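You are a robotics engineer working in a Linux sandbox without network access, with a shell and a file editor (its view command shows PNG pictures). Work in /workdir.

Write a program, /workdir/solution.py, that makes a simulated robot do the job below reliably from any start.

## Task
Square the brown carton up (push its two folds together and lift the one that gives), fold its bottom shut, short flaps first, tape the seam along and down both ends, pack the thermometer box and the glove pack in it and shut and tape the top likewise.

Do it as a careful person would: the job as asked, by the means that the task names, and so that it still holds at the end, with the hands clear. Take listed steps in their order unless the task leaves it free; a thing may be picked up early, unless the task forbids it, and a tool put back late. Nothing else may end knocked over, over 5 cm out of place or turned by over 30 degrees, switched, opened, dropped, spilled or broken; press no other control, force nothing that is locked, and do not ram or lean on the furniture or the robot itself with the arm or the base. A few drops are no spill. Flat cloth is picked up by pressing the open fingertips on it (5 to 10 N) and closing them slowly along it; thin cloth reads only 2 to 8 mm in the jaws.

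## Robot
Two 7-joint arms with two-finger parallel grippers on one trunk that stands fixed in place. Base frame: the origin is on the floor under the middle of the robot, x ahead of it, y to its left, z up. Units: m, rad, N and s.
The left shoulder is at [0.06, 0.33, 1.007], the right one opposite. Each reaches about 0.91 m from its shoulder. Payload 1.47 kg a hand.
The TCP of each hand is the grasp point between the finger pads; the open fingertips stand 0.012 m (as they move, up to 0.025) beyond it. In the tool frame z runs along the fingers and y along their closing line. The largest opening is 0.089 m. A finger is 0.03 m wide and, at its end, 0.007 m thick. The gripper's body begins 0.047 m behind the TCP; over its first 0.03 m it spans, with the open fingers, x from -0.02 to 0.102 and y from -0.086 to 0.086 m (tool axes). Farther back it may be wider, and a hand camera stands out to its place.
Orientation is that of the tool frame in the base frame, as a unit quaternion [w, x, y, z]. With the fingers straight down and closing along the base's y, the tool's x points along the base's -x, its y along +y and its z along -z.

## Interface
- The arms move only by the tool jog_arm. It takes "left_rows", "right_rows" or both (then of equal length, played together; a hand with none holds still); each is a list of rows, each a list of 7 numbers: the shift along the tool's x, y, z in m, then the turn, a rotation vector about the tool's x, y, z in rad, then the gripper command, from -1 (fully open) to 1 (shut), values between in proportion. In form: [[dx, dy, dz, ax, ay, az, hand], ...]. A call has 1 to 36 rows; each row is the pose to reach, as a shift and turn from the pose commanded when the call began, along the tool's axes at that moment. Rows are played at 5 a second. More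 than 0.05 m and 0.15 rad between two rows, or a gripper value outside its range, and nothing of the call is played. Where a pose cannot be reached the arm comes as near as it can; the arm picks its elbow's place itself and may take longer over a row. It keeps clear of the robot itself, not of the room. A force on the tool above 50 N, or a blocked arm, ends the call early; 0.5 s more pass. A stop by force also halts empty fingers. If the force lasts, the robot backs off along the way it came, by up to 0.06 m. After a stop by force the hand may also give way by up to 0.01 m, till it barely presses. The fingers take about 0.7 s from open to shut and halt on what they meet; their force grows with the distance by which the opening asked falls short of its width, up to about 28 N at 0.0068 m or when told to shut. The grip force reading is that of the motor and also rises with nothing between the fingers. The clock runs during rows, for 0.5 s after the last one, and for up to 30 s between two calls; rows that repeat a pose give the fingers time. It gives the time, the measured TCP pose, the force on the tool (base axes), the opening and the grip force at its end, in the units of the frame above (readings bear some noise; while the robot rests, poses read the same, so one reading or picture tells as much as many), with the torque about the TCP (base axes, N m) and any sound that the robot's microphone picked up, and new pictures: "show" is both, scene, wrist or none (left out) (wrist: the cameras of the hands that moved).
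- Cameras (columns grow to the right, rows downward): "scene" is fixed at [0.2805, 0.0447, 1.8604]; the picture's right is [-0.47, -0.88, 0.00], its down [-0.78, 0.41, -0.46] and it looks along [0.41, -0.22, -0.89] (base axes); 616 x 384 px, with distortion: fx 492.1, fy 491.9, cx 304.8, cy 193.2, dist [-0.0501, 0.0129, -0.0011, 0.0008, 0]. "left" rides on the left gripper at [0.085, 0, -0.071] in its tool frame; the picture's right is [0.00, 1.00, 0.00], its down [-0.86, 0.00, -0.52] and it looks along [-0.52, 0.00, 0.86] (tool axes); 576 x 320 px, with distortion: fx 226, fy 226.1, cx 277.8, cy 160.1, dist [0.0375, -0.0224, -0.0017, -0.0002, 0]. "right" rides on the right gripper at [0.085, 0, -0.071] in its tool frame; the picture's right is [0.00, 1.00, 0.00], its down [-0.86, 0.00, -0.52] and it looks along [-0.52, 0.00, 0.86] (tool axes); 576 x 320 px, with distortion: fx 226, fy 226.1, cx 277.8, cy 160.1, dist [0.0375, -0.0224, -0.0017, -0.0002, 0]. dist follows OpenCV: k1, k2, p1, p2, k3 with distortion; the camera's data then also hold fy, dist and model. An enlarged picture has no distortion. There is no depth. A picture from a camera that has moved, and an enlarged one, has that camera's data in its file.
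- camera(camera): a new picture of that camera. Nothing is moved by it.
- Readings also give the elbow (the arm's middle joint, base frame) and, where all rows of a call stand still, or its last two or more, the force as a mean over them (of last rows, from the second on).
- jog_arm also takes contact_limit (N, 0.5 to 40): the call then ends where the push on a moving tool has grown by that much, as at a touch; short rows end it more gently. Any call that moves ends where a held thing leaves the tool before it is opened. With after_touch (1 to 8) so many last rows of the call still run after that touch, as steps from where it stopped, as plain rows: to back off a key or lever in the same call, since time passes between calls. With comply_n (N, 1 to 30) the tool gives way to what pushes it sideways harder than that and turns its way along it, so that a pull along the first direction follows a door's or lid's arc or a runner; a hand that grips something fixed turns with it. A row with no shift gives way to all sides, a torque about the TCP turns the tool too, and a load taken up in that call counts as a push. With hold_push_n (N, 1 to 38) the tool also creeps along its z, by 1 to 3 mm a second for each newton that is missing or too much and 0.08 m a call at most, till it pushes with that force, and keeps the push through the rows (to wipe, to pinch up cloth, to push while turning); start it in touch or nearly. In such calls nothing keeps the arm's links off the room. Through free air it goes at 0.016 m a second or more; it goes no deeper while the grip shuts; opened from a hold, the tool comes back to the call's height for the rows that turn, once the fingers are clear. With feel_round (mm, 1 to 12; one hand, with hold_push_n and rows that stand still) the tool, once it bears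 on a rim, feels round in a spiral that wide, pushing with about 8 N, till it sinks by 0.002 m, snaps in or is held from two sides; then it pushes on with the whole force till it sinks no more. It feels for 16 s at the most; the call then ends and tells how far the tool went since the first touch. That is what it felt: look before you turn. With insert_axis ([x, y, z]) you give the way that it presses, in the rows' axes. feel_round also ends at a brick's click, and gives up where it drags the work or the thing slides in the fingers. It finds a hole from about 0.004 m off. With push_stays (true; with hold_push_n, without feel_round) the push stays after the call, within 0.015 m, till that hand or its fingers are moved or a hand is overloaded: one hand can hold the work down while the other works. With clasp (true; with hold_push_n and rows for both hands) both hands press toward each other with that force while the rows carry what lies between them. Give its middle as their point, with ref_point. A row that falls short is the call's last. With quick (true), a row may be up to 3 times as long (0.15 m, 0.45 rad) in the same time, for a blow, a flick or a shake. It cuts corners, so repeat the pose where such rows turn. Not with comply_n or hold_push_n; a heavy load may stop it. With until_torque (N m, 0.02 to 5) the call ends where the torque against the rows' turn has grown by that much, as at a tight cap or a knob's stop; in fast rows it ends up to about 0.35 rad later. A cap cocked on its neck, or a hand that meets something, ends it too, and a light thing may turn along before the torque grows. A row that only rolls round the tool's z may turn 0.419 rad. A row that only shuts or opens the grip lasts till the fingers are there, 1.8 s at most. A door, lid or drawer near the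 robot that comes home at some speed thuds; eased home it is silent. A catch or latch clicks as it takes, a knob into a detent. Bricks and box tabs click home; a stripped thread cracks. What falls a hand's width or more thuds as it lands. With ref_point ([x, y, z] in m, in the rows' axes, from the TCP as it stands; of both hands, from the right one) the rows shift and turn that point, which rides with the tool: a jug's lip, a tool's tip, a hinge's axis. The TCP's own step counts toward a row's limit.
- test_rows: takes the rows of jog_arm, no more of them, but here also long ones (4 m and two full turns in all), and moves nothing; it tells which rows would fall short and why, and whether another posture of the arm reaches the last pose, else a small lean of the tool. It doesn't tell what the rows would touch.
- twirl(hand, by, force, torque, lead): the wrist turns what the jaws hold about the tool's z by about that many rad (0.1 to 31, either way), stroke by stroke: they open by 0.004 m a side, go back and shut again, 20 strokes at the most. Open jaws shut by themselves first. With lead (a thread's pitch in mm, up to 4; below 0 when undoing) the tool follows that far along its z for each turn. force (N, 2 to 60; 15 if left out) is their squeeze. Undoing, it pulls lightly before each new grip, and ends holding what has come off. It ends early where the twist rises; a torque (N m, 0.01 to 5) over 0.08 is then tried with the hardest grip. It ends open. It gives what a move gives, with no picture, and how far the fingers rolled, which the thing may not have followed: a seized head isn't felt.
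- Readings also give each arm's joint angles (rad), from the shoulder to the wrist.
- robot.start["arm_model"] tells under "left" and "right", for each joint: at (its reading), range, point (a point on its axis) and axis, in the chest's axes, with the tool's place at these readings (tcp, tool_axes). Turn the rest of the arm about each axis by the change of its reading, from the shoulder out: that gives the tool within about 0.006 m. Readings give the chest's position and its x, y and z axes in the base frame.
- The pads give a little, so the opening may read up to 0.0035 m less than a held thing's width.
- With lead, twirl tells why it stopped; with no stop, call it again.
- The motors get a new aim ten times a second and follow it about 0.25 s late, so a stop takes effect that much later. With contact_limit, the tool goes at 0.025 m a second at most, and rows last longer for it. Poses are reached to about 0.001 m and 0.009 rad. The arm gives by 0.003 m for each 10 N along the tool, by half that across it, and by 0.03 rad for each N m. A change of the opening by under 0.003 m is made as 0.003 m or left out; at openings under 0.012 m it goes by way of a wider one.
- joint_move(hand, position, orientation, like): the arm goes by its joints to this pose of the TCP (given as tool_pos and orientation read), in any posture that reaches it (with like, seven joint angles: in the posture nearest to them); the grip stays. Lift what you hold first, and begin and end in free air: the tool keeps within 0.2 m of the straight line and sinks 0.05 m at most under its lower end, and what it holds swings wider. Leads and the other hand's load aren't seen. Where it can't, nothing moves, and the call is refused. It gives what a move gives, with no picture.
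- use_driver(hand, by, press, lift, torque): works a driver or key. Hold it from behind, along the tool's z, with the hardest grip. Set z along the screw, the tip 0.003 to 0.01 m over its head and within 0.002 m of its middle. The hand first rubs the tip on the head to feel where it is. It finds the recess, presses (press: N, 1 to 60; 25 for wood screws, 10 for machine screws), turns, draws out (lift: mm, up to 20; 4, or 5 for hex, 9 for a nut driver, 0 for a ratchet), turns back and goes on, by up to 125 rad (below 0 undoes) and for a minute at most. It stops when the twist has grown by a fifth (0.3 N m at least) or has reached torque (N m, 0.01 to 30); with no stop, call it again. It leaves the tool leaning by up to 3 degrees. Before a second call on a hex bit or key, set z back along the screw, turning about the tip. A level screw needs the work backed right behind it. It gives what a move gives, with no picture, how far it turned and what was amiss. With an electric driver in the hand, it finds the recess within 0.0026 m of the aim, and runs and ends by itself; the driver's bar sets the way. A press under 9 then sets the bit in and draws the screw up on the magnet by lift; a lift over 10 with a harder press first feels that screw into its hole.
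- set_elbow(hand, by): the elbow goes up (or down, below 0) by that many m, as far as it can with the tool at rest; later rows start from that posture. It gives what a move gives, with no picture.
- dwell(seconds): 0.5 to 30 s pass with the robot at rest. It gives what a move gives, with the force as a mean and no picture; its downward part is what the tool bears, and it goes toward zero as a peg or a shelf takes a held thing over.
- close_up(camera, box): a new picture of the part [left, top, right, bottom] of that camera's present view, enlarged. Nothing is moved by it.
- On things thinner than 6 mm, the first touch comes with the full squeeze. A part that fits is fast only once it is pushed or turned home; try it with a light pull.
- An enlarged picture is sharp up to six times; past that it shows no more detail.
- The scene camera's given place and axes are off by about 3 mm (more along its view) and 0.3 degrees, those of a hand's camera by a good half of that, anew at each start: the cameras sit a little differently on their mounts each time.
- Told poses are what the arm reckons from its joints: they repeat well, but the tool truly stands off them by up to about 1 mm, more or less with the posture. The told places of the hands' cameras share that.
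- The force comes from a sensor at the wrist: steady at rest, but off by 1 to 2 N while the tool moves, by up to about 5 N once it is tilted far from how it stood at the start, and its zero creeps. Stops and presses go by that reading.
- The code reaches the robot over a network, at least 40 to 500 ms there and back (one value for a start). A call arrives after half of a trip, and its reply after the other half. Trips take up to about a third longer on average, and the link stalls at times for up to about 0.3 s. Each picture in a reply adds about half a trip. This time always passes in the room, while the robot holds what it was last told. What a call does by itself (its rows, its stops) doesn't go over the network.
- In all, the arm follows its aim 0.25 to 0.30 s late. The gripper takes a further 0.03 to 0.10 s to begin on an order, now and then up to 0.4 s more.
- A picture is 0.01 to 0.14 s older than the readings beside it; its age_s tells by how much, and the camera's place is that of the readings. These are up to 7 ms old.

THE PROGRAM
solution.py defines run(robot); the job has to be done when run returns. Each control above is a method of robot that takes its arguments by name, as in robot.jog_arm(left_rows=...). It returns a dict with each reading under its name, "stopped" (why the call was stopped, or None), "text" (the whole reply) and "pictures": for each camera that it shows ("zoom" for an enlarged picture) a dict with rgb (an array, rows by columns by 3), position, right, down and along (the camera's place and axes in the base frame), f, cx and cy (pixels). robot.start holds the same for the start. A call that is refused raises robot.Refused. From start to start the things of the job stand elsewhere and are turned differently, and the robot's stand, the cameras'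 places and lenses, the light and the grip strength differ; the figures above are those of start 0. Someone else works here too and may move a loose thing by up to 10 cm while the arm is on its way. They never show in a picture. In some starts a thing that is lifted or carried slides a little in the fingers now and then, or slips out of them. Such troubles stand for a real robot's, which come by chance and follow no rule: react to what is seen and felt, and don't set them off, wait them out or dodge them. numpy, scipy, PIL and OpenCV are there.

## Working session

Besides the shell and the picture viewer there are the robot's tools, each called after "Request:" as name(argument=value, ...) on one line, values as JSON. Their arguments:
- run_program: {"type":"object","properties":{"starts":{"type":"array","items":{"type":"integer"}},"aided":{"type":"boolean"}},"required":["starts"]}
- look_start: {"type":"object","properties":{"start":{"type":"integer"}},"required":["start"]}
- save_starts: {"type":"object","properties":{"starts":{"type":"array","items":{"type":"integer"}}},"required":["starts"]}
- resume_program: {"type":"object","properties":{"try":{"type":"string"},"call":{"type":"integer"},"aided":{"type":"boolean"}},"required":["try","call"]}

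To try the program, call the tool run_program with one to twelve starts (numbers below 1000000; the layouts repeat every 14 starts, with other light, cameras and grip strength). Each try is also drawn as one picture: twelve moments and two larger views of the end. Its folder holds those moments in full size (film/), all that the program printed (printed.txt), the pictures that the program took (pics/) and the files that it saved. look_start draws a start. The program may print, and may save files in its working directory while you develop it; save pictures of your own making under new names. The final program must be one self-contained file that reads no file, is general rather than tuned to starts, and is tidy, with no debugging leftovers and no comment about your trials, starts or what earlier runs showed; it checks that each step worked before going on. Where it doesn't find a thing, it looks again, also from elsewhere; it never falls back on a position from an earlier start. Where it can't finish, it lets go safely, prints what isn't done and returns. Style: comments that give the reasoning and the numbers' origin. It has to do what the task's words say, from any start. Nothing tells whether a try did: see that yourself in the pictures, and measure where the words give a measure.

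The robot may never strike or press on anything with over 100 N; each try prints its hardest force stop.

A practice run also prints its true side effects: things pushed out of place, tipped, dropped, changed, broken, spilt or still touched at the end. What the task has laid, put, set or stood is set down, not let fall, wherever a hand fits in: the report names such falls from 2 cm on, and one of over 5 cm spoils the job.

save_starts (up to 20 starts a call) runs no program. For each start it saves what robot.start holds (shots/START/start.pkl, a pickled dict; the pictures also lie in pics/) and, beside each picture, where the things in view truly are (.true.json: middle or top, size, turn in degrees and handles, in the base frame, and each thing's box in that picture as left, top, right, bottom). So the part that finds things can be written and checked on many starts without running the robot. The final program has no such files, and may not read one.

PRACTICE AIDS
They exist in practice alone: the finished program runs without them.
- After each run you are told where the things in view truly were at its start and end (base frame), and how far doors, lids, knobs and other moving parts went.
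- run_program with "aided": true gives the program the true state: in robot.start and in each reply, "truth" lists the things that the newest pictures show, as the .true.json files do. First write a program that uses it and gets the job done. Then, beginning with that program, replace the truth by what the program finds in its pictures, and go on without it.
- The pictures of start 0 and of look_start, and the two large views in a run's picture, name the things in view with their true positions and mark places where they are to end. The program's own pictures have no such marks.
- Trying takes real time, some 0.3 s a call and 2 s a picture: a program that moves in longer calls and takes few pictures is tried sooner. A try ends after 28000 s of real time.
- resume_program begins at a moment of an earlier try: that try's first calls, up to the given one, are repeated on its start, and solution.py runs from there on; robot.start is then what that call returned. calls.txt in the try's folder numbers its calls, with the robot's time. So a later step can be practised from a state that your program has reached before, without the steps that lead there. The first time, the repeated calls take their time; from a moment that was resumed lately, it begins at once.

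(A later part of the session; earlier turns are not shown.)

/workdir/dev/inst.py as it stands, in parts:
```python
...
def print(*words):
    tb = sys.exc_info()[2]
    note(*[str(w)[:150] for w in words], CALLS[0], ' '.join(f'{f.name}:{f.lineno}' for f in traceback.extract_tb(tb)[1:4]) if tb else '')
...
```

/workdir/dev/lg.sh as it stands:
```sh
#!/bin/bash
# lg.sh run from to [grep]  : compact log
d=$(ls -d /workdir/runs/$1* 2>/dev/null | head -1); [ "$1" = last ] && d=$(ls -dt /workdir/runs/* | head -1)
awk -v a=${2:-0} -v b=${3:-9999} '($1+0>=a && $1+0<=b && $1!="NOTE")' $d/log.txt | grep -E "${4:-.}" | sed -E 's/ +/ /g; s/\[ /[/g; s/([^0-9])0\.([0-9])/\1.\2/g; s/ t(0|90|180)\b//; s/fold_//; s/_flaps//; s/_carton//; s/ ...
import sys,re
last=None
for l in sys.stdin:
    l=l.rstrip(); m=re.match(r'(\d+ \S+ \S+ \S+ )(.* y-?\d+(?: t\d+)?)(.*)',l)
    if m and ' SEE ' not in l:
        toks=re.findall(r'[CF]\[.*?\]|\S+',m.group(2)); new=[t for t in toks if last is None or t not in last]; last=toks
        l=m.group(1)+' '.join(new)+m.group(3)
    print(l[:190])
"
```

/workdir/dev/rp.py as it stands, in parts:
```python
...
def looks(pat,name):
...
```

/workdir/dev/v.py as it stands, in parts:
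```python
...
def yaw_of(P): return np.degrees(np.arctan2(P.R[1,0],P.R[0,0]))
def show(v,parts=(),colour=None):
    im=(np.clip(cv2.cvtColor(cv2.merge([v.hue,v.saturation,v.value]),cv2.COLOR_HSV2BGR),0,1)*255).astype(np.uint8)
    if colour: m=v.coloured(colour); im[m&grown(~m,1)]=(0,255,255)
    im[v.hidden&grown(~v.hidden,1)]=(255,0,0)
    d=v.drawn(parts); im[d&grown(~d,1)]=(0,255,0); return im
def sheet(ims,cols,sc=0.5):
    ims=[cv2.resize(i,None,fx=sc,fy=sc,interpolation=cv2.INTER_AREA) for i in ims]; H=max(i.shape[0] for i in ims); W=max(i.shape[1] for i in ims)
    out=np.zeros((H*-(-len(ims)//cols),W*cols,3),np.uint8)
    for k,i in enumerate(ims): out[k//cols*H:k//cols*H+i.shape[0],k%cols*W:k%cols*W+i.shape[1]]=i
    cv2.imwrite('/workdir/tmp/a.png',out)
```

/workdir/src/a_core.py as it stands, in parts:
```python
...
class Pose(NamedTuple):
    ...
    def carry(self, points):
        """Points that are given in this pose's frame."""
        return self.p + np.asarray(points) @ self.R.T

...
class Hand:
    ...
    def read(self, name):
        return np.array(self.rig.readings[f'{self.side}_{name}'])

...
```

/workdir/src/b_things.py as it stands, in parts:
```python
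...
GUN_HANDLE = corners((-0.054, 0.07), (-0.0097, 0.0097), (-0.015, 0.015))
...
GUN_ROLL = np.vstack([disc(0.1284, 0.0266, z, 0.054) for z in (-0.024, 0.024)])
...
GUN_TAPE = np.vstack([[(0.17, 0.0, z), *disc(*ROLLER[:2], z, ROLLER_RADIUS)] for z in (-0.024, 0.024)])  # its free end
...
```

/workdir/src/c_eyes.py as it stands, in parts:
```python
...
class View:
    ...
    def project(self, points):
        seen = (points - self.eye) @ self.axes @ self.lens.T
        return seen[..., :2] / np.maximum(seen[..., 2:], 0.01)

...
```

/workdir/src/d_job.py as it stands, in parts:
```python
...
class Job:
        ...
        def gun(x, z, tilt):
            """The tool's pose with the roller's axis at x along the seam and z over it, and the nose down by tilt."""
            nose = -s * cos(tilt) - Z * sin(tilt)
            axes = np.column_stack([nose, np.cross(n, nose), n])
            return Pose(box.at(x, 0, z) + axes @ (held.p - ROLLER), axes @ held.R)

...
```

```bash
cd /workdir; sed -n 331,650p src/d_job.py
```

```text
            self.pull(right, top, top.about(hub, Z, angle) + (GUN_AREA - hub) * (X + Y))
        else:
            return True
        return False

    def lay_gun_over(self, lies):
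        """Takes the standing gun by the top of its roll (0.056 with hub and plate); a push would only slide it.

        Set down leaning by 55 degrees, twice what tips it, it sinks on to its side as the fingers leave.
        """
        right, (nose, _, hub) = self.right, lies.R.T
        roll = lies.carry(GUN_ROLL.mean(axis=0))
        grip = Pose(roll + 0.035 * Z, leaning(-nose, 40, nose))
        edge = roll * (X + Y) + TABLE * Z - 0.026 * hub  # over which it tips
        berth = grip.about(edge, np.cross(hub, Z), 55) + GUN_AREA - edge
        right.opening, right.way_back = 0.08, [grip + 0.06 * Z, berth.back(0.08) + 0.04 * Z, berth]
        right.go(grip + 0.11 * Z, grip, *right.way_back)
        self.rig.approach({right: [grip]})
        if not right.grip('tape gun', 0.056, 0.008):
            right.jaws(0.08)
            raise Trouble('the tape gun is not to be gripped')
        self.set_down(right)

    def plan_return(self, grip):
        berth = self.gun_place.holding(grip)
        self.right.way_back = [berth + 0.15 * Z, berth]

    def tape(self, box):
        """Rolls one strip up the far end, along the seam and down the near end, and cuts it there.

        The roller sticks the tape down from about 3 N on. Each of the three faces is found by pressing on it.
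        """
        left, right, s, n = self.left, self.right, box.s, box.n
        held = GUN_GRIP
        end = (LENGTH + CARD) / 2 + ROLLER_RADIUS
        leg = 0.049  # half the wall's height, so that the two strips meet on each end

        def gun(x, z, tilt):
            """The tool's pose with the roller's axis at x along the seam and z over it, and the nose down by tilt."""
            nose = -s * cos(tilt) - Z * sin(tilt)
            axes = np.column_stack([nose, np.cross(n, nose), n])
            return Pose(box.at(x, 0, z) + axes @ (held.p - ROLLER), axes @ held.R)

        start = gun(-end - 0.02, -leg, 88)
        right.swing(start + 0.15 * n + 0.03 * Z, start, gun(-end, 0.012, 88), gun(0, 0.012, 88),
                    gun(end, 0.012, 42), gun(end, -leg, 42))
        left.press(-Z, 14)
        # The gun sags and may slide in the jaws, so it is looked at before it comes near, and again before it touches.
        for gap, step in ((0.02, 0.025), (0.008, 0.005)):
            held = self.eyes.view('right').held_gun(right.pose, held)
            if held is None:
                raise Trouble('the tape gun has slid far in the fingers')
            self.plan_return(held)
            right.move(gun(-end - gap, -leg, 88), step=step, rest=2)

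        # Up the far end, with the gun hanging straight down, round the edge, and on to the middle of the seam.
        right.tare()
        right.press(s, 5.5, 750)  # the long gun makes the arm soft across it
        first = (right.aim.p - gun(0, 0, 88).p) @ s
        right.move(gun(first, -0.004, 88), step=0.004, rest=2)
        right.move(gun(first - 0.006, 0.004, 88), gun(first - 0.004, 0.016, 88), gun(first + 0.012, 0.016, 88),
                   step=0.005, rest=2)
        right.press(-Z, 8)
        top = (right.aim.p - gun(0, 0, 88).p) @ Z
        right.move(gun(0.0, top, 88), step=0.008)

        # The tape holds the flaps now. The left hand makes way and holds the carton beside the seam, over a wall.
        out = unit(0.8 * s - n)
        side = put((EDGE, 0, tip(SHUT)), leaning(out, 35, out), box.at(0.04, -0.06, 0))
        left.move(left.aim + 0.025 * Z, step=0.008)
        left.opening = SHUT
        left.move(left.aim + 0.05 * Z + 0.03 * s)
        left.go(side + 0.07 * Z + 0.03 * out, side)
        left.move(side + 0.015 * Z, rest=2)
        left.tare()
        left.move(side - 0.004 * Z, step=0.004, rest=2)
        left.press(-Z, 18, 2200)

        # The gun tilts forward on the way, so that on the near end the roller touches and the blade does not.
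        last = first + 2 * (end - 0.007)  # first lies 0.007 inside the far end, for the press
        right.move(gun(0.03, top, 80), gun(0.06, top, 60), gun(0.09, top, 42), gun(last - 0.008, top, 42),
                   step=0.006, rest=2)
        right.move(gun(last + 0.004, top + 0.003, 42), gun(last + 0.016, top, 42), gun(last + 0.016, -0.008, 42),
                   step=0.005, rest=2)
        right.tare()
        right.press(-s, 5.5, 750)
        last = (right.aim.p - gun(0, 0, 42).p) @ s
        right.move(gun(last, -leg, 42), step=0.005, rest=1)
        right.move(gun(last + 0.003, -leg, 56), step=0.004, rest=1)  # this brings the blade on to the tape
        right.move(gun(end + 0.025, -leg, 56), step=0.008)
        right.move(gun(end + 0.03, 0.05, 70), gun(0.05, 0.06, 88) + 0.1 * n)
        left.move(side + 0.03 * Z, side + 0.07 * Z + 0.06 * out, step=0.015)

    def stow_gun(self):
        """The gun goes back after each strip, so there is work here only if it has slipped on its way."""
        if self.gun_place is not None:
            self.fetch_gun()
            self.set_down(self.right)
            self.gun_place = None
        return True

    # Turning over -------------------------------------------------------------------------------------------

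    def turn_over(self):
        """The carton has one outline either way up; bottom up, tape lies across where else its mouth is."""
        shut = self.find_carton()._replace(deck=BOTTOM_UP, flaps=FOLDED)
        if self.eyes.latest.taped(shut):
            self.box = shut
            self.flip(shut)
            return False
        if self.box.deck != UPRIGHT:
            self.box = shut._replace(deck=UPRIGHT, flaps=UNFOLDED)
        return self.set_square(self.box)

    def flip(self, box):
        """Clasps the carton by its long walls and turns it end over end.

        The two right fingertips drive it by the roll of the wrist; one edge of the left fingers is the other bearing.
        """
        left, right, s, n = self.left, self.right, box.s, box.n
        height = 0.092  # of the axis: 0.02 inside the walls, and near the middle of the carton's 0.175
        axis = box.centre + height * Z
        spindle = put((0, 0, tip(0.02)), frame(-n, s), axis + (WIDTH + CARD) / 2 * n)
        pivot = put((-EDGE, 0, tip(SHUT)), frame(0.72 * n - 0.38 * s - 0.58 * Z, -n), axis - (WIDTH + CARD) / 2 * n)
        rise = 0.085 * Z  # its corners are 0.143 from the axis
        rolled = [(spindle + rise).about(axis + rise, n, angle) for angle in np.linspace(0, 180, 7)]
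        right.opening, left.opening = 0.02, SHUT
        right.go(spindle + 0.05 * n + 0.08 * Z, spindle, *rolled, rolled[-1] - rise)
        left.go(pivot - 0.04 * n + 0.08 * Z, pivot, pivot + rise)
        self.rig.approach({left: [pivot - 0.02 * n], right: [spindle + 0.02 * n]})
        self.rig.tare()
        squeeze = 0.0
        for _ in range(6):
            clasp = (right.force - left.force) @ n / 2
            if clasp > 9:  # many times its weight
                break
            squeeze += min(0.004, (11 - clasp) / 2500)
            self.rig.move({left: [pivot + squeeze * n], right: [spindle - squeeze * n]}, step=0.005, rest=2)
        else:
            raise Trouble('the carton is not between the hands')
        self.rig.move({left: [left.aim + rise], right: [right.aim + rise]}, step=0.015, rest=1)
        right.move(*(pose - squeeze * n for pose in rolled[1:]), rest=1)
        self.box = box._replace(deck=UPRIGHT, flaps=UNFOLDED)
        drop = rise + (2 * height - BOTTOM_UP) * Z
        self.rig.move({left: [left.aim - drop + 0.01 * Z], right: [right.aim - drop + 0.01 * Z]}, step=0.015, rest=1)
        self.rig.move({left: [left.aim - 0.011 * Z], right: [right.aim - 0.011 * Z]}, step=0.003, rest=1)
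        self.rig.move({left: [left.aim - 0.03 * n], right: [right.aim + 0.03 * n]}, step=0.006)
        self.rig.move({left: [left.aim - 0.02 * n + 0.1 * Z], right: [right.aim + 0.03 * n + 0.1 * Z]})

    # Packing ------------------------------------------------------------------------------------------------

    def put_in(self, pack, stack):
        """Lays the pack along the middle of the carton, on what is in it already, which is stack high."""
        box, left = self.find_carton(), self.left
        if self.eyes.latest.packed(box, pack):
            return True
        if max(box.flaps[0], box.flaps[2]) > -12:
            self.spread_flaps(box)
        self.right.park()
        # It is held by its top 0.01 only, and the hand leans, so that fingers and camera get deep into the carton.
        fingertip, hold = (0, 0, tip(pack.width)), (pack.height - 0.01) * Z

        def grip_for(lies):
            return put(fingertip, leaning(-lies.R[:, 0], 26, lies.R[:, 0]), lies.p + hold)

        self.take(left, pack.name, PACK_AREA, lambda view: view.pack(pack), grip_for, self.ready_pack,
                  0.078, pack.width)
        left.way_back = [left.aim + 0.06 * Z, left.aim]
        left.move(left.aim + 0.06 * Z, step=0.02, rest=1)
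        self.off_middle(pack)
        box = self.find_carton()  # it may have been brushed or moved meanwhile
        self.right.park()
        on_floor = put(fingertip, leaning(box.s, 26, -box.s), box.centre - 0.005 * box.s + 2 * CARD * Z + hold)
        above = on_floor + (UPRIGHT + FLAP + 0.013) * Z
        raised = Pose(np.array([min(left.aim.p[0], 0.68), left.aim.p[1], above.p[2]]), left.aim.R)  # within reach
        left.move(raised, above, step=0.025, rest=2)
        left.way_back = [above, raised, *left.way_back]
        # Either end of the pack has 0.02 of room and the hand has less, so they share what it lies off the middle.
        shift = self.off_middle(pack) / 2 * box.s
        above, on_floor = above + shift, on_floor + shift
        # The knuckles come to rest on the walls when the pack is 0.011 off the floor.
        self.rig.approach({left: [above, on_floor + (max(stack, 0.011) + 0.012) * Z]}, 10)
        left.touch(on_floor + 0.011 * Z, 5)
        left.jaws(pack.width + 0.006)
        left.move(left.aim + 0.028 * Z, step=0.008)
        left.jaws(0.02)  # narrow knuckles pass between the flaps
        left.move(above, step=0.02)
        return False

    def ready_pack(self, lies, grip):
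        """A pack may lie too near the carton for the knuckles to get beside it, or too far off for this grip."""
        left, top = self.left, lies.p + 0.04 * Z
        if self.box.near(left.points(grip), 0):
            way = lies.R[:, 1] * np.sign(lies.R[:, 1] @ -self.box.n)
            far = next((far for far in np.arange(0.02, 0.12, 0.01)
                        if not self.box.near(left.points(grip + far * way), 0.012)), 0.12)
            # The hand leans as the spread flap does, and presses on the pack's trailing half, so that it cannot tip.
            press = put((EDGE, 0, tip(left.opening)), leaning(way, 25, way), top - 0.008 * way)
        elif not left.reaches(grip + 0.11 * Z, grip):
            way, far, left.opening = -lies.R[:, 0], 0.06, 0.02  # lengthwise, it does not run into the other one
            press = put((-EDGE, 0, tip(left.opening)), leaning(way, 45, -way), top + 0.04 * way)
        else:
            return True
        self.pull(left, press, press + far * way)
        return False

    def off_middle(self, pack):
        """How far ahead of its proper place the pack lies in the left hand. Much of that would let it tip out."""
        tool = self.left.pose
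        off = self.eyes.view('left').held_pack(pack, tool.carry((0, 0, tip(pack.width))) + 0.01 * Z,
                                               unit(tool.R[:, 0] * (X + Y)))
        if off is None or abs(off) > 0.025:
            raise Trouble(f'the {pack.name} is not held by its middle')
        return off

    def spread_flaps(self, box):
        """Bends the long flaps out by 50 degrees. They spring back by half, which leaves room for the knuckles."""
        left, right, s, n = self.left, self.right, box.s, box.n
        leans = {left: (-1, leaning(0.9 * s - n, 27, -n)), right: (1, leaning(n, 17, n))}

        def both(*way):  # the fingertips' way: how far outside the walls, and how high over them
            return {hand: [put((EDGE, 0, tip(SHUT)), R, box.at(0, side * (WIDTH / 2 + x), z)) for x, z in way]
                    for hand, (side, R) in leans.items()}

        arc = ((-0.022, 0.048), (0.0, 0.047), (0.017, 0.043), (0.032, 0.035), (0.043, 0.026))
        for hand in (right, left):
            hand.opening = SHUT
            hand.go(*both((0.018, 0.11), *arc)[hand])
        self.rig.move(both((-0.022, 0.1), (-0.022, 0.08)), step=0.02)
        self.rig.approach(both(arc[0]))
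        self.rig.move(both(*arc[1:]), step=0.008, rest=1)
        self.rig.move(both((0.01, 0.06), (0.02, 0.12)), step=0.015, rest=1)
        self.box = box._replace(flaps=(-24, 0, -24, 0))

    # Taking things up and letting go ------------------------------------------------------------------------

    def take(self, hand, name, place, find, grip_for, ready, opening, width):
        """Finds a thing near a place, looks at it again from close above and grips it. Gives the pose it lay in.

        ready tells whether the thing can be gripped as it lies, and shifts it if not.
        """
        lies, confirmed = self.eyes.seek(name, hand, place, find), False
        for _ in range(10):
            grip, seen = grip_for(lies), None
            hand.opening = opening
            if ready(lies, grip):
                if confirmed:
                    hand.move(grip + 0.045 * Z, step=0.02, rest=1)
                    if not hand.touch(grip, 8) and hand.grip(name, width, 0.005):
                        return lies
                    hand.jaws(opening)
                    hand.move(grip + 0.11 * Z, step=0.02)
                hand.go(grip + 0.11 * Z, grip)
                seen = find(self.eyes.view(hand.side))
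            # If it is not where it was expected, it has been moved, and is looked at again from right above it.
            confirmed = seen is not None and np.all(np.less(lies.apart(seen), (0.025, 0.2)))
            lies = seen or self.eyes.seek(name, hand, (place + lies.p) / 2, find)
        raise Trouble(f'the {name} is not to be gripped')

    def pull(self, hand, top, goal):
        """Presses the fingertips on a thing at the pose top and takes it along: they hold better than the table."""
        hand.go(top.back(0.13), top, goal)
        self.rig.approach({hand: [top.back(0.008)]})
        hand.tare()
        hand.press(-Z, 7, 2200)
        hand.move(goal + (hand.aim.p - top.p), step=0.006, rest=1)
        hand.move(hand.aim.back(0.04), step=0.02)

    def set_down(self, hand):
        """Takes the hand's load back to the table, feels it land there and leaves it."""
        *way, berth = hand.way_back
        hand.swing(*way, berth)
        hand.move(*way[1:], berth + 0.025 * Z, step=0.02, rest=1)
        hand.touch(berth - 0.01 * Z, 3.5)
        hand.jaws(min(hand.width + 0.025, 0.078))
        hand.move(way[-1], step=0.03)

    def release(self, hand):
        """Takes the hand off the work so that nothing falls or is dragged along."""
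        push = np.maximum(hand.force, [-np.inf, -np.inf, 0])  # a load's weight is no push
        if hand.holds == 'flap':
            hand.touch(hand.aim - 0.25 * Z)
            self.unpinch(hand)
        elif np.linalg.norm(push) > 5:  # more than the sensor is ever off
            hand.move(hand.aim + 0.025 * unit(push), step=0.005)
        if hand.holds:
            self.set_down(hand)

    def let_go(self):
        """Frees and parks both hands, as far as they will go; one with a load comes last."""
        for hand in sorted(self.rig.hands, key=lambda hand: hand.holds not in (None, 'flap')):
            try:
                self.release(hand)
                hand.park()
            except (Trouble, self.rig.robot.Refused) as trouble:
                print(f'While letting go with the {hand.side} hand: {trouble}')


def run(robot):
    job = Job(robot)
    steps = job.steps()
    for k, (name, step, rounds) in enumerate(steps):
        for _ in range(rounds):
            try:
                if step():
                    break
            except (Trouble, robot.Refused) as trouble:
                print(f'While trying to {name}: {trouble}')
                job.let_go()
        else:
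            print('Not done:', '; '.join(name for name, _, _ in steps[k:]))
            break
    job.let_go()
```

```bash
cd /workdir; dev/lg.sh 070_start137 145 190 | head -70; echo ------; dev/lg.sh 070_start144 405 440 | head -50; cat tmp/q4.py; cat tmp/q6.py
```

```text
145 take:1414 [2,-1,14]41 [0,0,0]89 bB90 fB90 lB90 rB90 sk89 Th(.630,.018,.740,-16,0) Gl(.759,.149,.739,-15,0) Gun(.727,-.607,.749,-5,0) C[.597 -.187 .841] y155
146 take:1414 [2,-1,14]41 [0,0,0]89 C[.597 -.188 .841]
147 SEE 11 right gun [.63 -.619 .749] y-5.4 | [[.632 -.615 .749]] -5.
148 take:1425 [3,-1,14]41 [0,0,0]60 
149 take:1425 [2,-1,14]41 [0,0,0]60 
150 SEE 12 right gun [.633 -.614 .749] y-5.3 | [[.632 -.615 .749]] -5.
151 take:1420 [2,-1,13]41 [0,1,0]60 bB90 fB90 lB90 rB90 sk89 Th(.630,.018,.740,-16,0) Gl(.759,.149,.739,-15,0) Gun(.727,-.607,.749,-5,0)
152 take:1421 [2,-1,13]41 [0,0,0]60 bB90 fB90 lB90 rB90 sk89 Th(.630,.018,.740,-16,0) Gl(.759,.149,.739,-15,0) Gun(.727,-.607,.749,-5,0)
153 take:1421 [2,-1,13]41 [0,1,2]22 bB90 fB90 lB90 rB90 sk89 Th(.630,.018,.740,-16,0) Gl(.759,.149,.739,-15,0) Gun(.728,-.605,.749,-6,0)
154 fetch_gun:1161 [3,-1,14]41 [0,0,-4]22 bB90 fB90 lB90 rB90 sk89 Th(.630,.018,.740,-16,0) Gl(.759,.149,.739,-15,0) Gun(.727,-.605,.898,-6,1)
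155 tape:1217 [1,0,6]40 [0,0,0]0 bB86 fB87 lB90 rB90 sk88 Th(.630,.018,.740,-16,0) Gl(.759,.149,.739,-15,0) Gun(.712,-.311,.747,15,176) STOP  12 (right hand): the held thing lef
156 tape:1217 [4,-1,18]42 [0,0,0]0 bB90 fB90 lB90 rB90 sk88 Th(.630,.018,.740,-16,0) Gl(.759,.149,.739,-15,0) Gun(.712,-.311,.747,15,176)
157 release:1457 [-1,1,5]40 [0,0,0]0 bB77 fB78 lB89 rB89 sk88 Th(.630,.018,.740,-16,0) Gl(.759,.149,.739,-15,0) Gun(.712,-.311,.747,15,176)
158 let_go:1466 [-1,0,1]40 [0,0,0]0 bB52 fB52 lB88 rB88 sk88 Th(.630,.018,.740,-16,0) Gl(.759,.149,.739,-15,0) Gun(.712,-.311,.747,15,176) STOP  3 (left hand): the held thing left
159 let_go:1466 [-1,0,0]40 [0,0,0]0 bB52 fB52 lB88 rB88 sk88 Th(.630,.018,.740,-16,0) Gl(.759,.149,.739,-15,0) Gun(.712,-.311,.747,15,176)
160 let_go:1466 [-1,1,0]40 [0,0,0]0 bB52 fB52 lB88 rB88 sk88 Th(.630,.018,.740,-16,0) Gl(.759,.149,.739,-15,0) Gun(.712,-.311,.747,15,176)
161 let_go:1466 [-1,1,0]40 [0,0,0]0 bB52 fB52 lB88 rB88 sk88 Th(.630,.018,.740,-16,0) Gl(.759,.149,.739,-15,0)
162 find:902 [-1,1,0]40 [0,0,0]89 bB52 fB52 lB88 rB88 sk88 Th(.630,.018,.740,-16,0) Gl(.759,.149,.739,-15,0)
163 find:902 [-1,1,0]40 [0,0,0]89 bB52 fB52 lB88 rB88 sk88 Th(.630,.018,.740,-16,0) Gl(.759,.149,.739,-15,0)
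164 SEE 13 right carton [.588 -.186] y154.6 sk87 d.17 [51, 82, 54, 88] | bB52 fB52 lB88 rB88 sk88 C[.591 -.182 .841] y155
164 TAPE -.090 .000 .88
164 TAPE -.060 .000 .83
164 TAPE -.030 .000 .24
164 TAPE .000 .000 .12
164 TAPE .030 .000 .18
164 TAPE .060 .000 .85
164 TAPE .090 .000 .91
165 right_flap:1137 [-1,1,0]40 [0,0,0]0 bB52 fB52 lB88 rB88 sk88 C[.591 -.182 .841]
166 right_flap:1137 [-1,1,0]40 [0,0,0]0 Gun(.712,-.311,.747,15,176)
167 right_flap:1138 [-1,1,0]40 [0,0,0]0 
168 right_flap:1141 [-1,0,0]40 [1,2,7]0 bB72 bT-2 fT3 rB89 sk89 C[.594 -.178 .841]
169 right_flap:1147 [0,0,0]40 [0,1,6]0 bB73
170 right_flap:1148 [0,1,0]40 [0,1,6]0 
171 right_flap:1150 [1,-3,6]40 [-1,2,3]0 bB82 fB84 fT2 lB89 sk88 C[.594 -.179 .841]
172 right_flap:1151 [1,-2,7]40 [0,0,1]0 bB86 fB87 lB90 rB90 C[.594 -.18 .841]
173 right_flap:1151 [0,-1,9]40 [0,0,0]0 bB89 fB90 C[.592 -.18 .841]
174 right_flap:1151 [1,-2,13]41 [0,0,0]0 bB90
175 right_flap:1154 [2,-2,13]41 [0,0,0]0 
176 take:1414 [1,-2,13]41 [0,0,0]89 
177 take:1414 [1,-2,13]41 [0,0,0]89 
178 SEE 14 right gun None
179 take:1414 [1,-1,13]41 [0,0,0]89 bB90 fB90 lB90 rB90 sk88 Th(.630,.018,.740,-16,0) Gl(.759,.149,.739,-15,0) Gun(.712,-.311,.747,15,176)
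180 SEE 15 right gun None
181 take:1414 [1,-2,13]41 [0,0,0]89 bB90 fB90 lB90 rB90 sk88 Th(.630,.018,.740,-16,0) Gl(.759,.149,.739,-15,0) Gun(.712,-.311,.747,15,176)
182 SEE 16 right gun None
183 take:1414 [0,-2,12]41 [0,0,0]89 bB90 fB90 lB90 rB90 sk88 Th(.630,.018,.740,-16,0) Gl(.759,.149,.739,-15,0) Gun(.712,-.311,.747,15,176)
184 SEE 17 scene gun None
185 release:1457 [-1,0,3]40 [0,0,0]89 bB71 fB75 lB89 rB89 sk89 Th(.630,.018,.740,-16,0) Gl(.759,.149,.739,-15,0) Gun(.712,-.311,.747,15,176)
186 let_go:1466 [0,-1,0]40 [0,0,0]89 bB52 fB52 lB88 rB88 sk89 Th(.630,.018,.740,-16,0) Gl(.759,.149,.739,-15,0) Gun(.712,-.311,.747,15,176)
187 let_go:1466 [-1,0,-1]40 [0,0,0]89 bB52 fB52 lB88 rB88 sk89 Th(.630,.018,.740,-16,0) Gl(.759,.149,.739,-15,0)
188 find:902 [0,0,0]40 [0,0,0]89 bB52 fB52 lB88 rB88 sk89 Th(.630,.018,.740,-16,0) Gl(.759,.149,.739,-15,0)
189 SEE 18 right carton [.589 -.183] y154.4 sk87 d.17 [51, 88, 42, 88] | bB52 fB52 lB88 rB88 sk89 C[.592 -.18 .841] y155
189 TAPE -.090 .000 .83
189 TAPE -.060 .000 .77
189 TAPE -.030 .000 .27
189 TAPE .000 .000 .14
189 TAPE .030 .000 .20
189 TAPE .060 .000 .85
189 TAPE .090 .000 .89
190 right_flap:1137 [0,0,0]40 [0,0,0]0 bB52 fB52 lB88 rB88 sk89
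------
405 tape:1258 [3,0,15]0 [4,0,0]22 bB90 bT90 fB90 fT90 lB90 lT90 rT90 sk87 Th(.597,-.189,.747,-25,0) Gl(.595,-.188,.786,-24,0) Gun(.424,-.103,.947,-25,89) C[.594 -.187 .772] y-24 r
406 tape:1258 [2,0,15]0 [5,0,0]22 Gl(.596,-.189,.786,-24,0) Gun(.426,-.103,.946,-25,89) C[.595 -.187 .772]
407 tape:1260 [1,0,14]0 [5,0,0]22 Th(.598,-.189,.747,-25,0) Gun(.426,-.103,.906,-24,90) rsnap, r
408 tape:1261 [0,0,14]0 [5,-1,0]22 Gun(.453,-.116,.919,-25,90) snap
409 tape:1262 [0,0,14]0 [0,0,-1]22 Gun(.429,-.107,.920,-25,89)
410 tape:1263 [1,0,15]0 [0,0,0]22 Gun(.550,-.271,1.028,-42,89)
411 tape:1264 [0,0,0]0 [1,0,0]22 Th(.597,-.187,.747,-24,0) Gl(.595,-.187,.786,-24,0) Gun(.551,-.271,1.028,-34,90) C[.594 -.185 .772] y-23
412 shut:1059 [-1,0,0]0 [0,0,0]22 Gun(.550,-.271,1.028,-34,90)
413 set_down:1444 [-1,0,-1]0 [0,0,4]0 Th(.598,-.184,.747,-22,0) Gl(.596,-.184,.786,-22,0) Gun(.804,-.240,.747,51,175) C[.596 -.18 .772] y-20 thud STOP  17 (right hand): the held thing lef
414 let_go:1466 [-1,0,-1]0 [1,1,4]0 
415 find:902 [-1,0,-1]0 [1,1,4]89 
416 find:902 [-1,0,-1]0 [1,1,4]89 bB90 fB90 lB90 rT90
417 SEE 45 right carton [.594 -.18 ] y159.2 sk91 d.11 [47, 88, 50, 88] | bB90 bT90 fB90 fT90 lB90 lT90 rT90 sk87 C[.596 -.18 .772] y-20
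417 TAPE -.090 .000 1.92
417 TAPE -.060 .000 1.93
417 TAPE -.030 .000 1.91
417 TAPE .000 .000 1.86
417 TAPE .030 .000 1.74
417 TAPE .060 .000 1.55
417 TAPE .090 .000 1.25
418 sealed:1068 [-1,0,-1]0 [0,0,4]89 Gun(.805,-.240,.747,51,176)
420 sealed:1070 [-1,0,-1]0 [1,1,4]89 
420 SEE 46 right carton [.596 -.178] y159.5 sk93 d.11 [48, 88, 51, 88] | bT90 fT90 lT90 sk87 C[.596 -.18 .772] y-20
420 TAPE -.010 .000 2.03
420 TAPE -.030 .000 2.05
420 TAPE -.050 .000 2.00
420 TAPE -.070 .000 2.05
420 TAPE -.090 .000 2.04
420 TAPE -.108 -.012 1.71
420 TAPE -.108 -.030 1.34
421 sealed:1068 [-1,0,-1]89 [1,1,4]89 
422 sealed:1068 [-1,0,0]89 [1,1,4]89 bB90 fB90 lB90 rT90 Gun(.805,-.240,.747,51,176)
424 sealed:1070 [-1,0,-1]89 [1,1,4]89 
424 SEE 47 left carton [.599 -.18 ] y160.6 sk92 d.11 [43, 88, 49, 88] | bT90 fT90 lT90 sk87 C[.596 -.18 .772] y-20
424 TAPE .010 .000 1.89
424 TAPE .030 .000 1.94
424 TAPE .050 .000 1.93
424 TAPE .070 .000 1.95
424 TAPE .090 .000 1.98
424 TAPE .108 -.012 2.00
424 TAPE .108 -.030 2.15
425 take:1414 [-1,0,-1]89 [1,1,4]89 rT90
426 SEE 48 right gun None
427 take:1414 [-1,0,-1]89 [1,1,4]89 bB90 fT90 lT90
428 SEE 49 right gun None
429 take:1414 [-1,0,-1]89 [1,1,3]89 F[.618 -.112 .772]
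430 SEE 50 right gun None
431 take:1414 [-1,0,-1]89 [1,1,4]89 bT90 fT90 lT90 sk87 C[.596 -.18 .772]
432 SEE 51 scene gun None
433 take:1414 [-1,0,-1]89 [1,1,4]89 rT90
exec(open('/workdir/dev/rp.py').read())
_fit=View.fit
def fit(s,mask,guesses,varied,n,parts):
    if len(guesses)==2 and n==3 and abs(guesses[0].R[2,2])<.5:
        s.m=mask
        for g in guesses:
            r=_fit(s,mask,[g],varied,n,parts)
            if r is None: print('  -',end=''); continue
            o=np.argwhere(mask&grown(~mask,1))[:,::-1].astype(float); d=s.drawn(parts(r)); mi=outside(map(s.project,parts(r)),o)
            print('  %.2f/%.2f/%.2f'%(np.mean(1-1/(1+(mi/3)**2)),np.sum(d&~mask)/d.sum(),np.mean(~grown(d,3)[mask])),end='')
    return _fit(s,mask,guesses,varied,n,parts)
View.fit=fit
ims=[]; lo,hi=map(int,sys.argv[2:4])
for tag,cam,mk,a,k,T in looks(sys.argv[1],'gun'):
    if lo<=int(tag.split(':')[1])<=hi:
        v=mk(); r=v.gun(); t=[x for x in T if x['name']=='red tape gun']
        print(' ',tag,cam,r and (r.p,round(yaw_of(r)),r.R[2].round(1)),t and (t[0].get('handles'),t[0]['centre'][2],t[0]['yaw'],t[0].get('tilt')))
        im=show(v,[r.carry(GUN_HANDLE),r.carry(GUN_ROLL),r.carry(GUN_TAPE)] if r else (),'orange'); c=v.project(np.array(t[0]['centre'])).astype(int) if t else (500,300); x0,y0=max(0,c[0]-170),max(0,c[1]-170); ims.append(im[y0:y0+340,x0:x0+340])
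sheet(ims,4,.9)
exec(open('/workdir/dev/rp.py').read())
d=glob.glob('/workdir/runs/'+sys.argv[1]+'*')[0]
pics=[p for p in sorted(glob.glob(d+'/pics/*.png')) if not os.path.basename(p).startswith('000')]
ims=[]
for p in pics[int(sys.argv[2]):int(sys.argv[3])]:
    v=View(lp(p)); r=v.gun()
    print(os.path.basename(p), r and (r.p, round(yaw_of(r)), r.R[2].round(1)))
    ims.append(show(v,[r.carry(GUN_HANDLE),r.carry(GUN_ROLL),r.carry(GUN_TAPE)] if r else (),'red'))
sheet(ims,3,.38)
```

```bash
cd /workdir; ls src/old tmp/src_ctx8_start; diff tmp/c_eyes.bak src/c_eyes.py | head -60; cat dev/rp.py; cat dev/res.py; cat src/mk.sh src/final.sh; cat tmp/x.py; cd tmp; python3 q4.py 070_start137 176 184
```

```text
src/old:
a_core.py
c_eyes.py
d_job.py
old_b_things.py
old_d_job.py
stub.py
t1.py
t2.py

tmp/src_ctx8_start:
a_core.py
b_things.py
c_eyes.py
d_job.py
final.sh
mk.sh
old
9c9,10
< COLOURS = {'brown': (30, 16, 0.24), 'red': (0, 13, 0.3), 'teal': (188, 22, 0.17), 'purple': (260, 25, 0.15)}
---
> COLOURS = {'brown': (30, 16, 0.24), 'red': (0, 13, 0.3), 'orange': (25, 12, 0.35),
>            'teal': (188, 22, 0.17), 'purple': (260, 25, 0.15)}
38c39,40
<         lens = np.array([[picture['f'], 0, picture['cx']], [0, picture.get('fy', picture['f']), picture['cy']], [0, 0, 1]])
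---
>         fx, fy = picture['f'], picture.get('fy', picture['f'])
>         lens = np.array([[fx, 0, picture['cx']], [0, fy, picture['cy']], [0, 0, 1]])
87c89,90
<         mask = ((areas > 0.06 * areas.max()) & (np.linalg.norm(places - places[areas.argmax()], axis=1) < reach))[labels]
---
>         in_reach = np.linalg.norm(places - places[areas.argmax()], axis=1) < reach
>         mask = (in_reach & (areas > 0.06 * areas.max()))[labels]
128c131,132
<         u, v = self.project(corners(xs, np.linspace(-0.6, 0.2, 41), [TABLE])).astype(np.float32).reshape(len(xs), -1, 2).T
---
>         grid = corners(xs, np.linspace(-0.6, 0.2, 41), [TABLE]).reshape(len(xs), -1, 3)
>         u, v = self.project(grid).astype(np.float32).T
143,144c147,148
<         def varied(box, x):  # a flat carton's flaps and a taped one's corners hardly move
<             skew, bend = (1, 0.1) if box.skew < 5 else (15, 3) if box.deck == LYING else (15, 20) if box.deck == BOTTOM_UP else (2, 20)
---
>         def varied(box, x):
>             skew, bend = box.play
150,151c154,155
<         guesses += [box._replace(centre=np.array([*middle[:2], TABLE]), yaw=box.yaw + (long_axis - box.yaw + 90) % 180 - 90)
<                     for box in guesses]
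---
>         guesses += [box._replace(centre=np.array([*middle[:2], TABLE]),
>                                  yaw=box.yaw + (long_axis - box.yaw + 90) % 180 - 90) for box in guesses]
184,185c188,190
<             half = self.drawn([lies.carry(corners((-0.07, 0.07), (0.005, 0.022), [pack.height]))]) & ~self.hidden & ~mask
<             return np.abs(cv2.Laplacian(cv2.GaussianBlur(self.value, (0, 0), 2), cv2.CV_32F))[half].sum()
---
>             half = self.drawn([lies.carry(corners((-0.07, 0.07), (0.005, 0.022), [pack.height]))])
>             detail = np.abs(cv2.Laplacian(cv2.GaussianBlur(self.value, (0, 0), 2), cv2.CV_32F))
>             return detail[half & ~self.hidden & ~mask].sum()
212,214c217,225
<         guesses = [Pose(np.array([*middle[:2], TABLE + GUN_HEIGHT]) - 0.08 * heading(yaw), turn(Z, yaw - 12))
<                    for yaw in (long_axis, long_axis + 180)]
<         return self.fit(mask, guesses, slid, 3, lambda lies: [lies.carry(GUN_HANDLE), lies.carry(GUN_HUB)])
---
>         guesses = [resting_gun(middle - 0.08 * heading(yaw), yaw - 12, 0) for yaw in (long_axis, long_axis + 180)]
>         lies = self.fit(mask, guesses, slid, 3, lambda lies: [lies.carry(GUN_HANDLE), lies.carry(GUN_HUB)])
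>         if lies is not None or (tape := self.patch('orange', TABLE + 0.09, 0.16, middle, 0.25)) is None:
>             return lies
>         # If it stands, little of the hub shows, and the tape has to tell on what.
>         yaw = long_axis if heading(long_axis) @ (tape[1] - middle) > 0 else long_axis + 180
>         guesses = [resting_gun(middle - 0.03 * heading(yaw), yaw, roll) for roll in (90, -90)]
>         return self.fit(mask | tape[0], guesses, slid, 3,
>                         lambda lies: [lies.carry(part) for part in (GUN_HANDLE, GUN_ROLL, GUN_TAPE)])
247c258,259
<         self.latest = View(picture, [part for hand in self.rig.hands if hand.side != camera for part in hand.arm_parts()])
---
>         arms = [part for hand in self.rig.hands if hand.side != camera for part in hand.arm_parts()]
>         self.latest = View(picture, arms)
exec(open('/workdir/dev/v.py').read())
import os
class U(pickle.Unpickler):
    def find_class(s,m,n): return globals()[n] if n in('Pose','Carton','Pack') else super().find_class(m,n)
def true_carton(T,like):
    T={t['name'].replace('brown carton ',''):t for t in T}
    if 'back wall' not in T or 'brown carton' not in T: return None
    t=T['brown carton']; c=(np.array(t['centre'])+T['back wall']['centre'])/2; yaw=like.yaw+(t['yaw']-like.yaw+90)%180-90; same=abs((t['yaw']-yaw+180)%360-180)<90
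    k='top' if like.deck==UPRIGHT else 'bottom'; names=('front','right','back','left') if like.deck!=UPRIGHT else ('front','left','back','right')
    sk=180-T['back wall']['now']
    return Carton(np.array([*c[:2],TABLE]),yaw,like.deck,180-sk if like.deck==UPRIGHT else sk,tuple(T.get(f'{n} {k} flap',{'now':np.nan})['now'] for n in names))
def looks(pat,name):
    for d in sorted(sum((glob.glob(f'/workdir/runs/{p}*') for p in pat.split(',')),[])):
        if not os.path.exists(d+'/looks.pkl'): continue
        pics=[p for p in sorted(glob.glob(d+'/pics/*.png')) if not os.path.basename(p).startswith('000')]
        for n,cam,nm,a,k,T,arms in U(open(d+'/looks.pkl','rb')).load():
            if nm==name and n<=len(pics):
                a=[Carton(*x) if nm=='carton' else Pack(*x) if nm=='pack' and i==0 else Pose(*x) if nm=='held_gun' else x for i,x in enumerate(a)]
                yield os.path.basename(d)+':%d'%n,cam,(lambda p=pics[n-1],arms=arms,cam=cam:View(lp(p),[x for h in arms if h!=cam for x in arms[h]])),a,k,T
# resume support: RES = (first step, deck, flaps, edge)
_jinit = Job.__init__
def jinit(self, robot):
    _jinit(self, robot); FIRST[0] = RES[0]; self.edge = RES[3]
    self.box = Carton(np.array([0.605, -0.19, TABLE]), 154, RES[1], 90, RES[2]); JOB.append(self)
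    for h in self.rig.hands: h.tare()
JOB = []; Job.__init__ = jinit
#!/bin/bash
cd /workdir/src; cat a_core.py b_things.py c_eyes.py d_job.py ../dev/inst.py "$@" ../dev/s6.py ../dev/tail.py > /workdir/solution.py; cd /workdir/tmp; python3 -c "exec(open('/workdir/solution.py').read())"
#!/bin/bash
cd /workdir/src; cat a_core.py b_things.py c_eyes.py d_job.py > /workdir/solution.py; cd /workdir/tmp; python3 -c "exec(open('/workdir/solution.py').read())"; awk 'length>120{print FILENAME": "FNR": "length}' /workdir/solution.py
RES=(1, BOTTOM_UP, (50,88,50,88), 0.54)
def _run(robot):
    job = Job(robot); right, left = job.right, job.left
    job.box = job.box._replace(centre=np.array([0.6,-0.145,TABLE]), yaw=160)
    job.gun_place = resting_gun((0.66,-0.678), 22, 0)
    lies = job.eyes.seek('gun', right, GUN_AREA, View.gun)
    hub = lies.carry(GUN_HUB.mean(axis=0)); inward = (right.chain.points[0] - hub) * (X + Y)
    top = put((-EDGE, 0, tip(0.08)), leaning(turn(Z,-20)@inward, 45, -turn(Z,-20)@inward), hub); right.opening = 0.08
    job.pull(right, top, top.about(hub, Z, 42) + (np.array([0.76,-0.68,0]) - hub) * (X + Y))
    right.park()
    job.stow_gun()
    right.park()
    pack = PACKS[0]
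    lies = job.eyes.seek('p', left, PACK_AREA, lambda v: v.pack(pack)); way = -lies.R[:,0]; left.opening = 0.02
    press = put((-EDGE, 0, tip(left.opening)), leaning(way, 45, -way), lies.p + 0.04*Z + 0.04 * way)
    job.pull(left, press, press - 0.13*way)
    left.park()
    fingertip, hold = (0, 0, tip(pack.width)), (pack.height - 0.01) * Z
    job.take(left, pack.name, PACK_AREA, lambda view: view.pack(pack), lambda lies: put(fingertip, leaning(-lies.R[:, 0], 26, lies.R[:, 0]), lies.p + hold), job.ready_pack, 0.078, pack.width)
    left.jaws(0.078)
    job.let_go()
run = _runTraceback (most recent call last):
  File "/workdir/tmp/q4.py", line 19, in <module>
    sheet(ims,4,.9)
    ~~~~~^^^^^^^^^^
  File "<string>", line 17, in sheet
ValueError: max() iterable argument is empty
```

View /workdir/tmp/a.png

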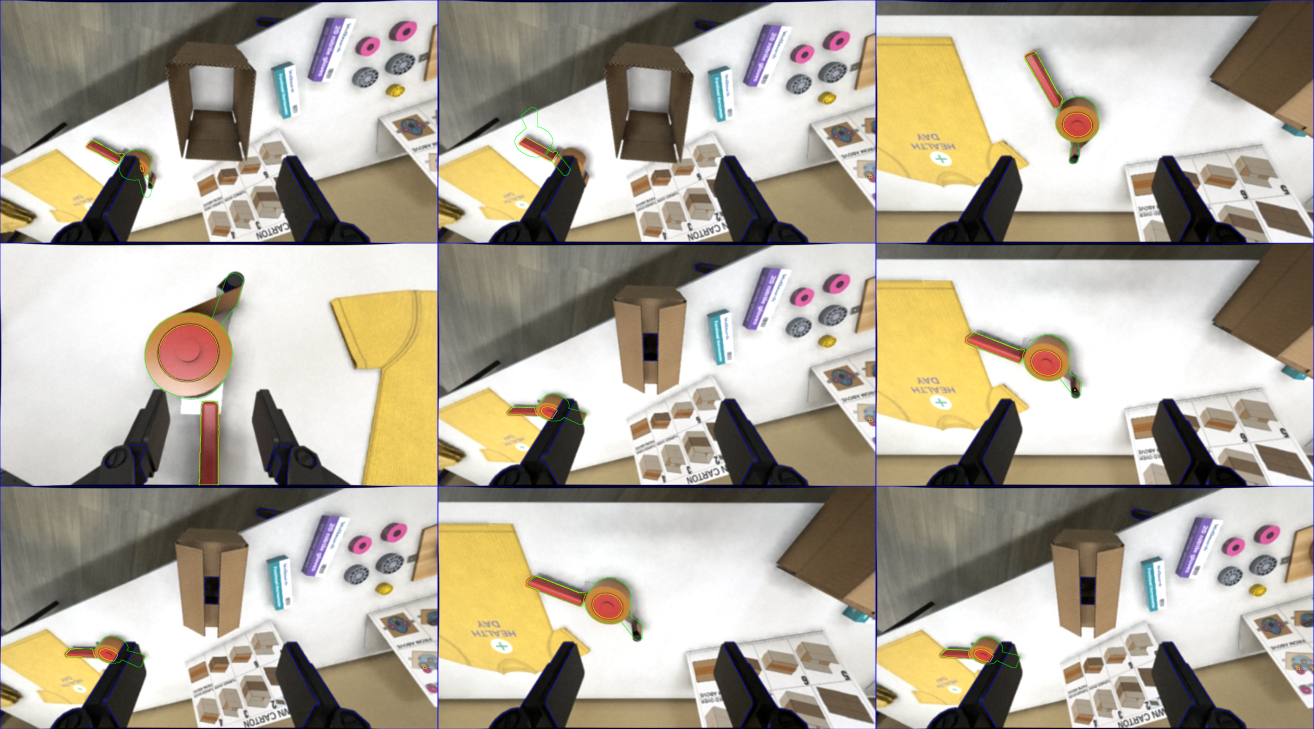

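```bash
cd /workdir/tmp; cat ../dev/v.py | head -40; cat > q9.py <<'E'
exec(open('/workdir/dev/rp.py').read())
ims=[]
for run,lo,hi in (('070_start137',14,17),('070_start144',48,51)):
  for tag,cam,mk,a,k,T in looks(run,'gun'):
    if lo<=int(tag.split(':')[1])<=hi:
        v=mk(); r=v.gun(); t=[x for x in T if x['name']=='red tape gun']
        print(' ',tag,cam,r and (r.p,round(yaw_of(r)),r.R[2].round(1)),t and (t[0].get('handles'),t[0]['centre'],t[0]['yaw'],t[0].get('tilt')))
        im=show(v,[r.carry(GUN_HANDLE),r.carry(GUN_ROLL),r.carry(GUN_TAPE)] if r else (),'red'); c=v.project(np.array(t[0]['centre'])).astype(int) if t else (500,300); x0,y0=max(0,c[0]-170),max(0,c[1]-170); ims.append(im[y0:y0+340,x0:x0+340])
sheet(ims,4,.95)
E
python3 q9.py
```

```text
import pickle, json, glob, time, sys
for f in ('a_core','b_things','c_eyes'): exec(open(f'/workdir/src/{f}.py').read())
np.set_printoptions(precision=3, suppress=True, linewidth=170)
def load(i): return pickle.load(open(f'/workdir/shots/{i}/start.pkl','rb'))
def lp(path):
    d=json.load(open(path[:-4]+'.json')); d={k:(np.array(v) if isinstance(v,list) else v) for k,v in d.items()}
    d['rgb']=cv2.imread(path)[:,:,::-1].copy(); return d
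def tr(i,cam='scene'):
    d=json.load(open(f'/workdir/shots/{i}/pics/000_{cam}.true.json')); return {t['name']:t for t in (d if isinstance(d,list) else d.get('things',d))}
def yaw_of(P): return np.degrees(np.arctan2(P.R[1,0],P.R[0,0]))
def show(v,parts=(),colour=None):
    im=(np.clip(cv2.cvtColor(cv2.merge([v.hue,v.saturation,v.value]),cv2.COLOR_HSV2BGR),0,1)*255).astype(np.uint8)
    if colour: m=v.coloured(colour); im[m&grown(~m,1)]=(0,255,255)
    im[v.hidden&grown(~v.hidden,1)]=(255,0,0)
    d=v.drawn(parts); im[d&grown(~d,1)]=(0,255,0); return im
def sheet(ims,cols,sc=0.5):
    ims=[cv2.resize(i,None,fx=sc,fy=sc,interpolation=cv2.INTER_AREA) for i in ims]; H=max(i.shape[0] for i in ims); W=max(i.shape[1] for i in ims)
    out=np.zeros((H*-(-len(ims)//cols),W*cols,3),np.uint8)
    for k,i in enumerate(ims): out[k//cols*H:k//cols*H+i.shape[0],k%cols*W:k%cols*W+i.shape[1]]=i
    cv2.imwrite('/workdir/tmp/a.png',out)
  070_start137:14 right None ([[0.617, -0.318, 0.741]], [0.712, -0.311, 0.747], 15.0, 176)
  070_start137:15 right None ([[0.617, -0.318, 0.741]], [0.712, -0.311, 0.747], 15.0, 176)
  070_start137:16 right None ([[0.617, -0.318, 0.741]], [0.712, -0.311, 0.747], 15.0, 176)
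  070_start137:17 scene None ([[0.617, -0.318, 0.741]], [0.712, -0.311, 0.747], 15.0, 176)
  070_start144:48 right None []
  070_start144:49 right None []
  070_start144:50 right None []
  070_start144:51 scene None []
```

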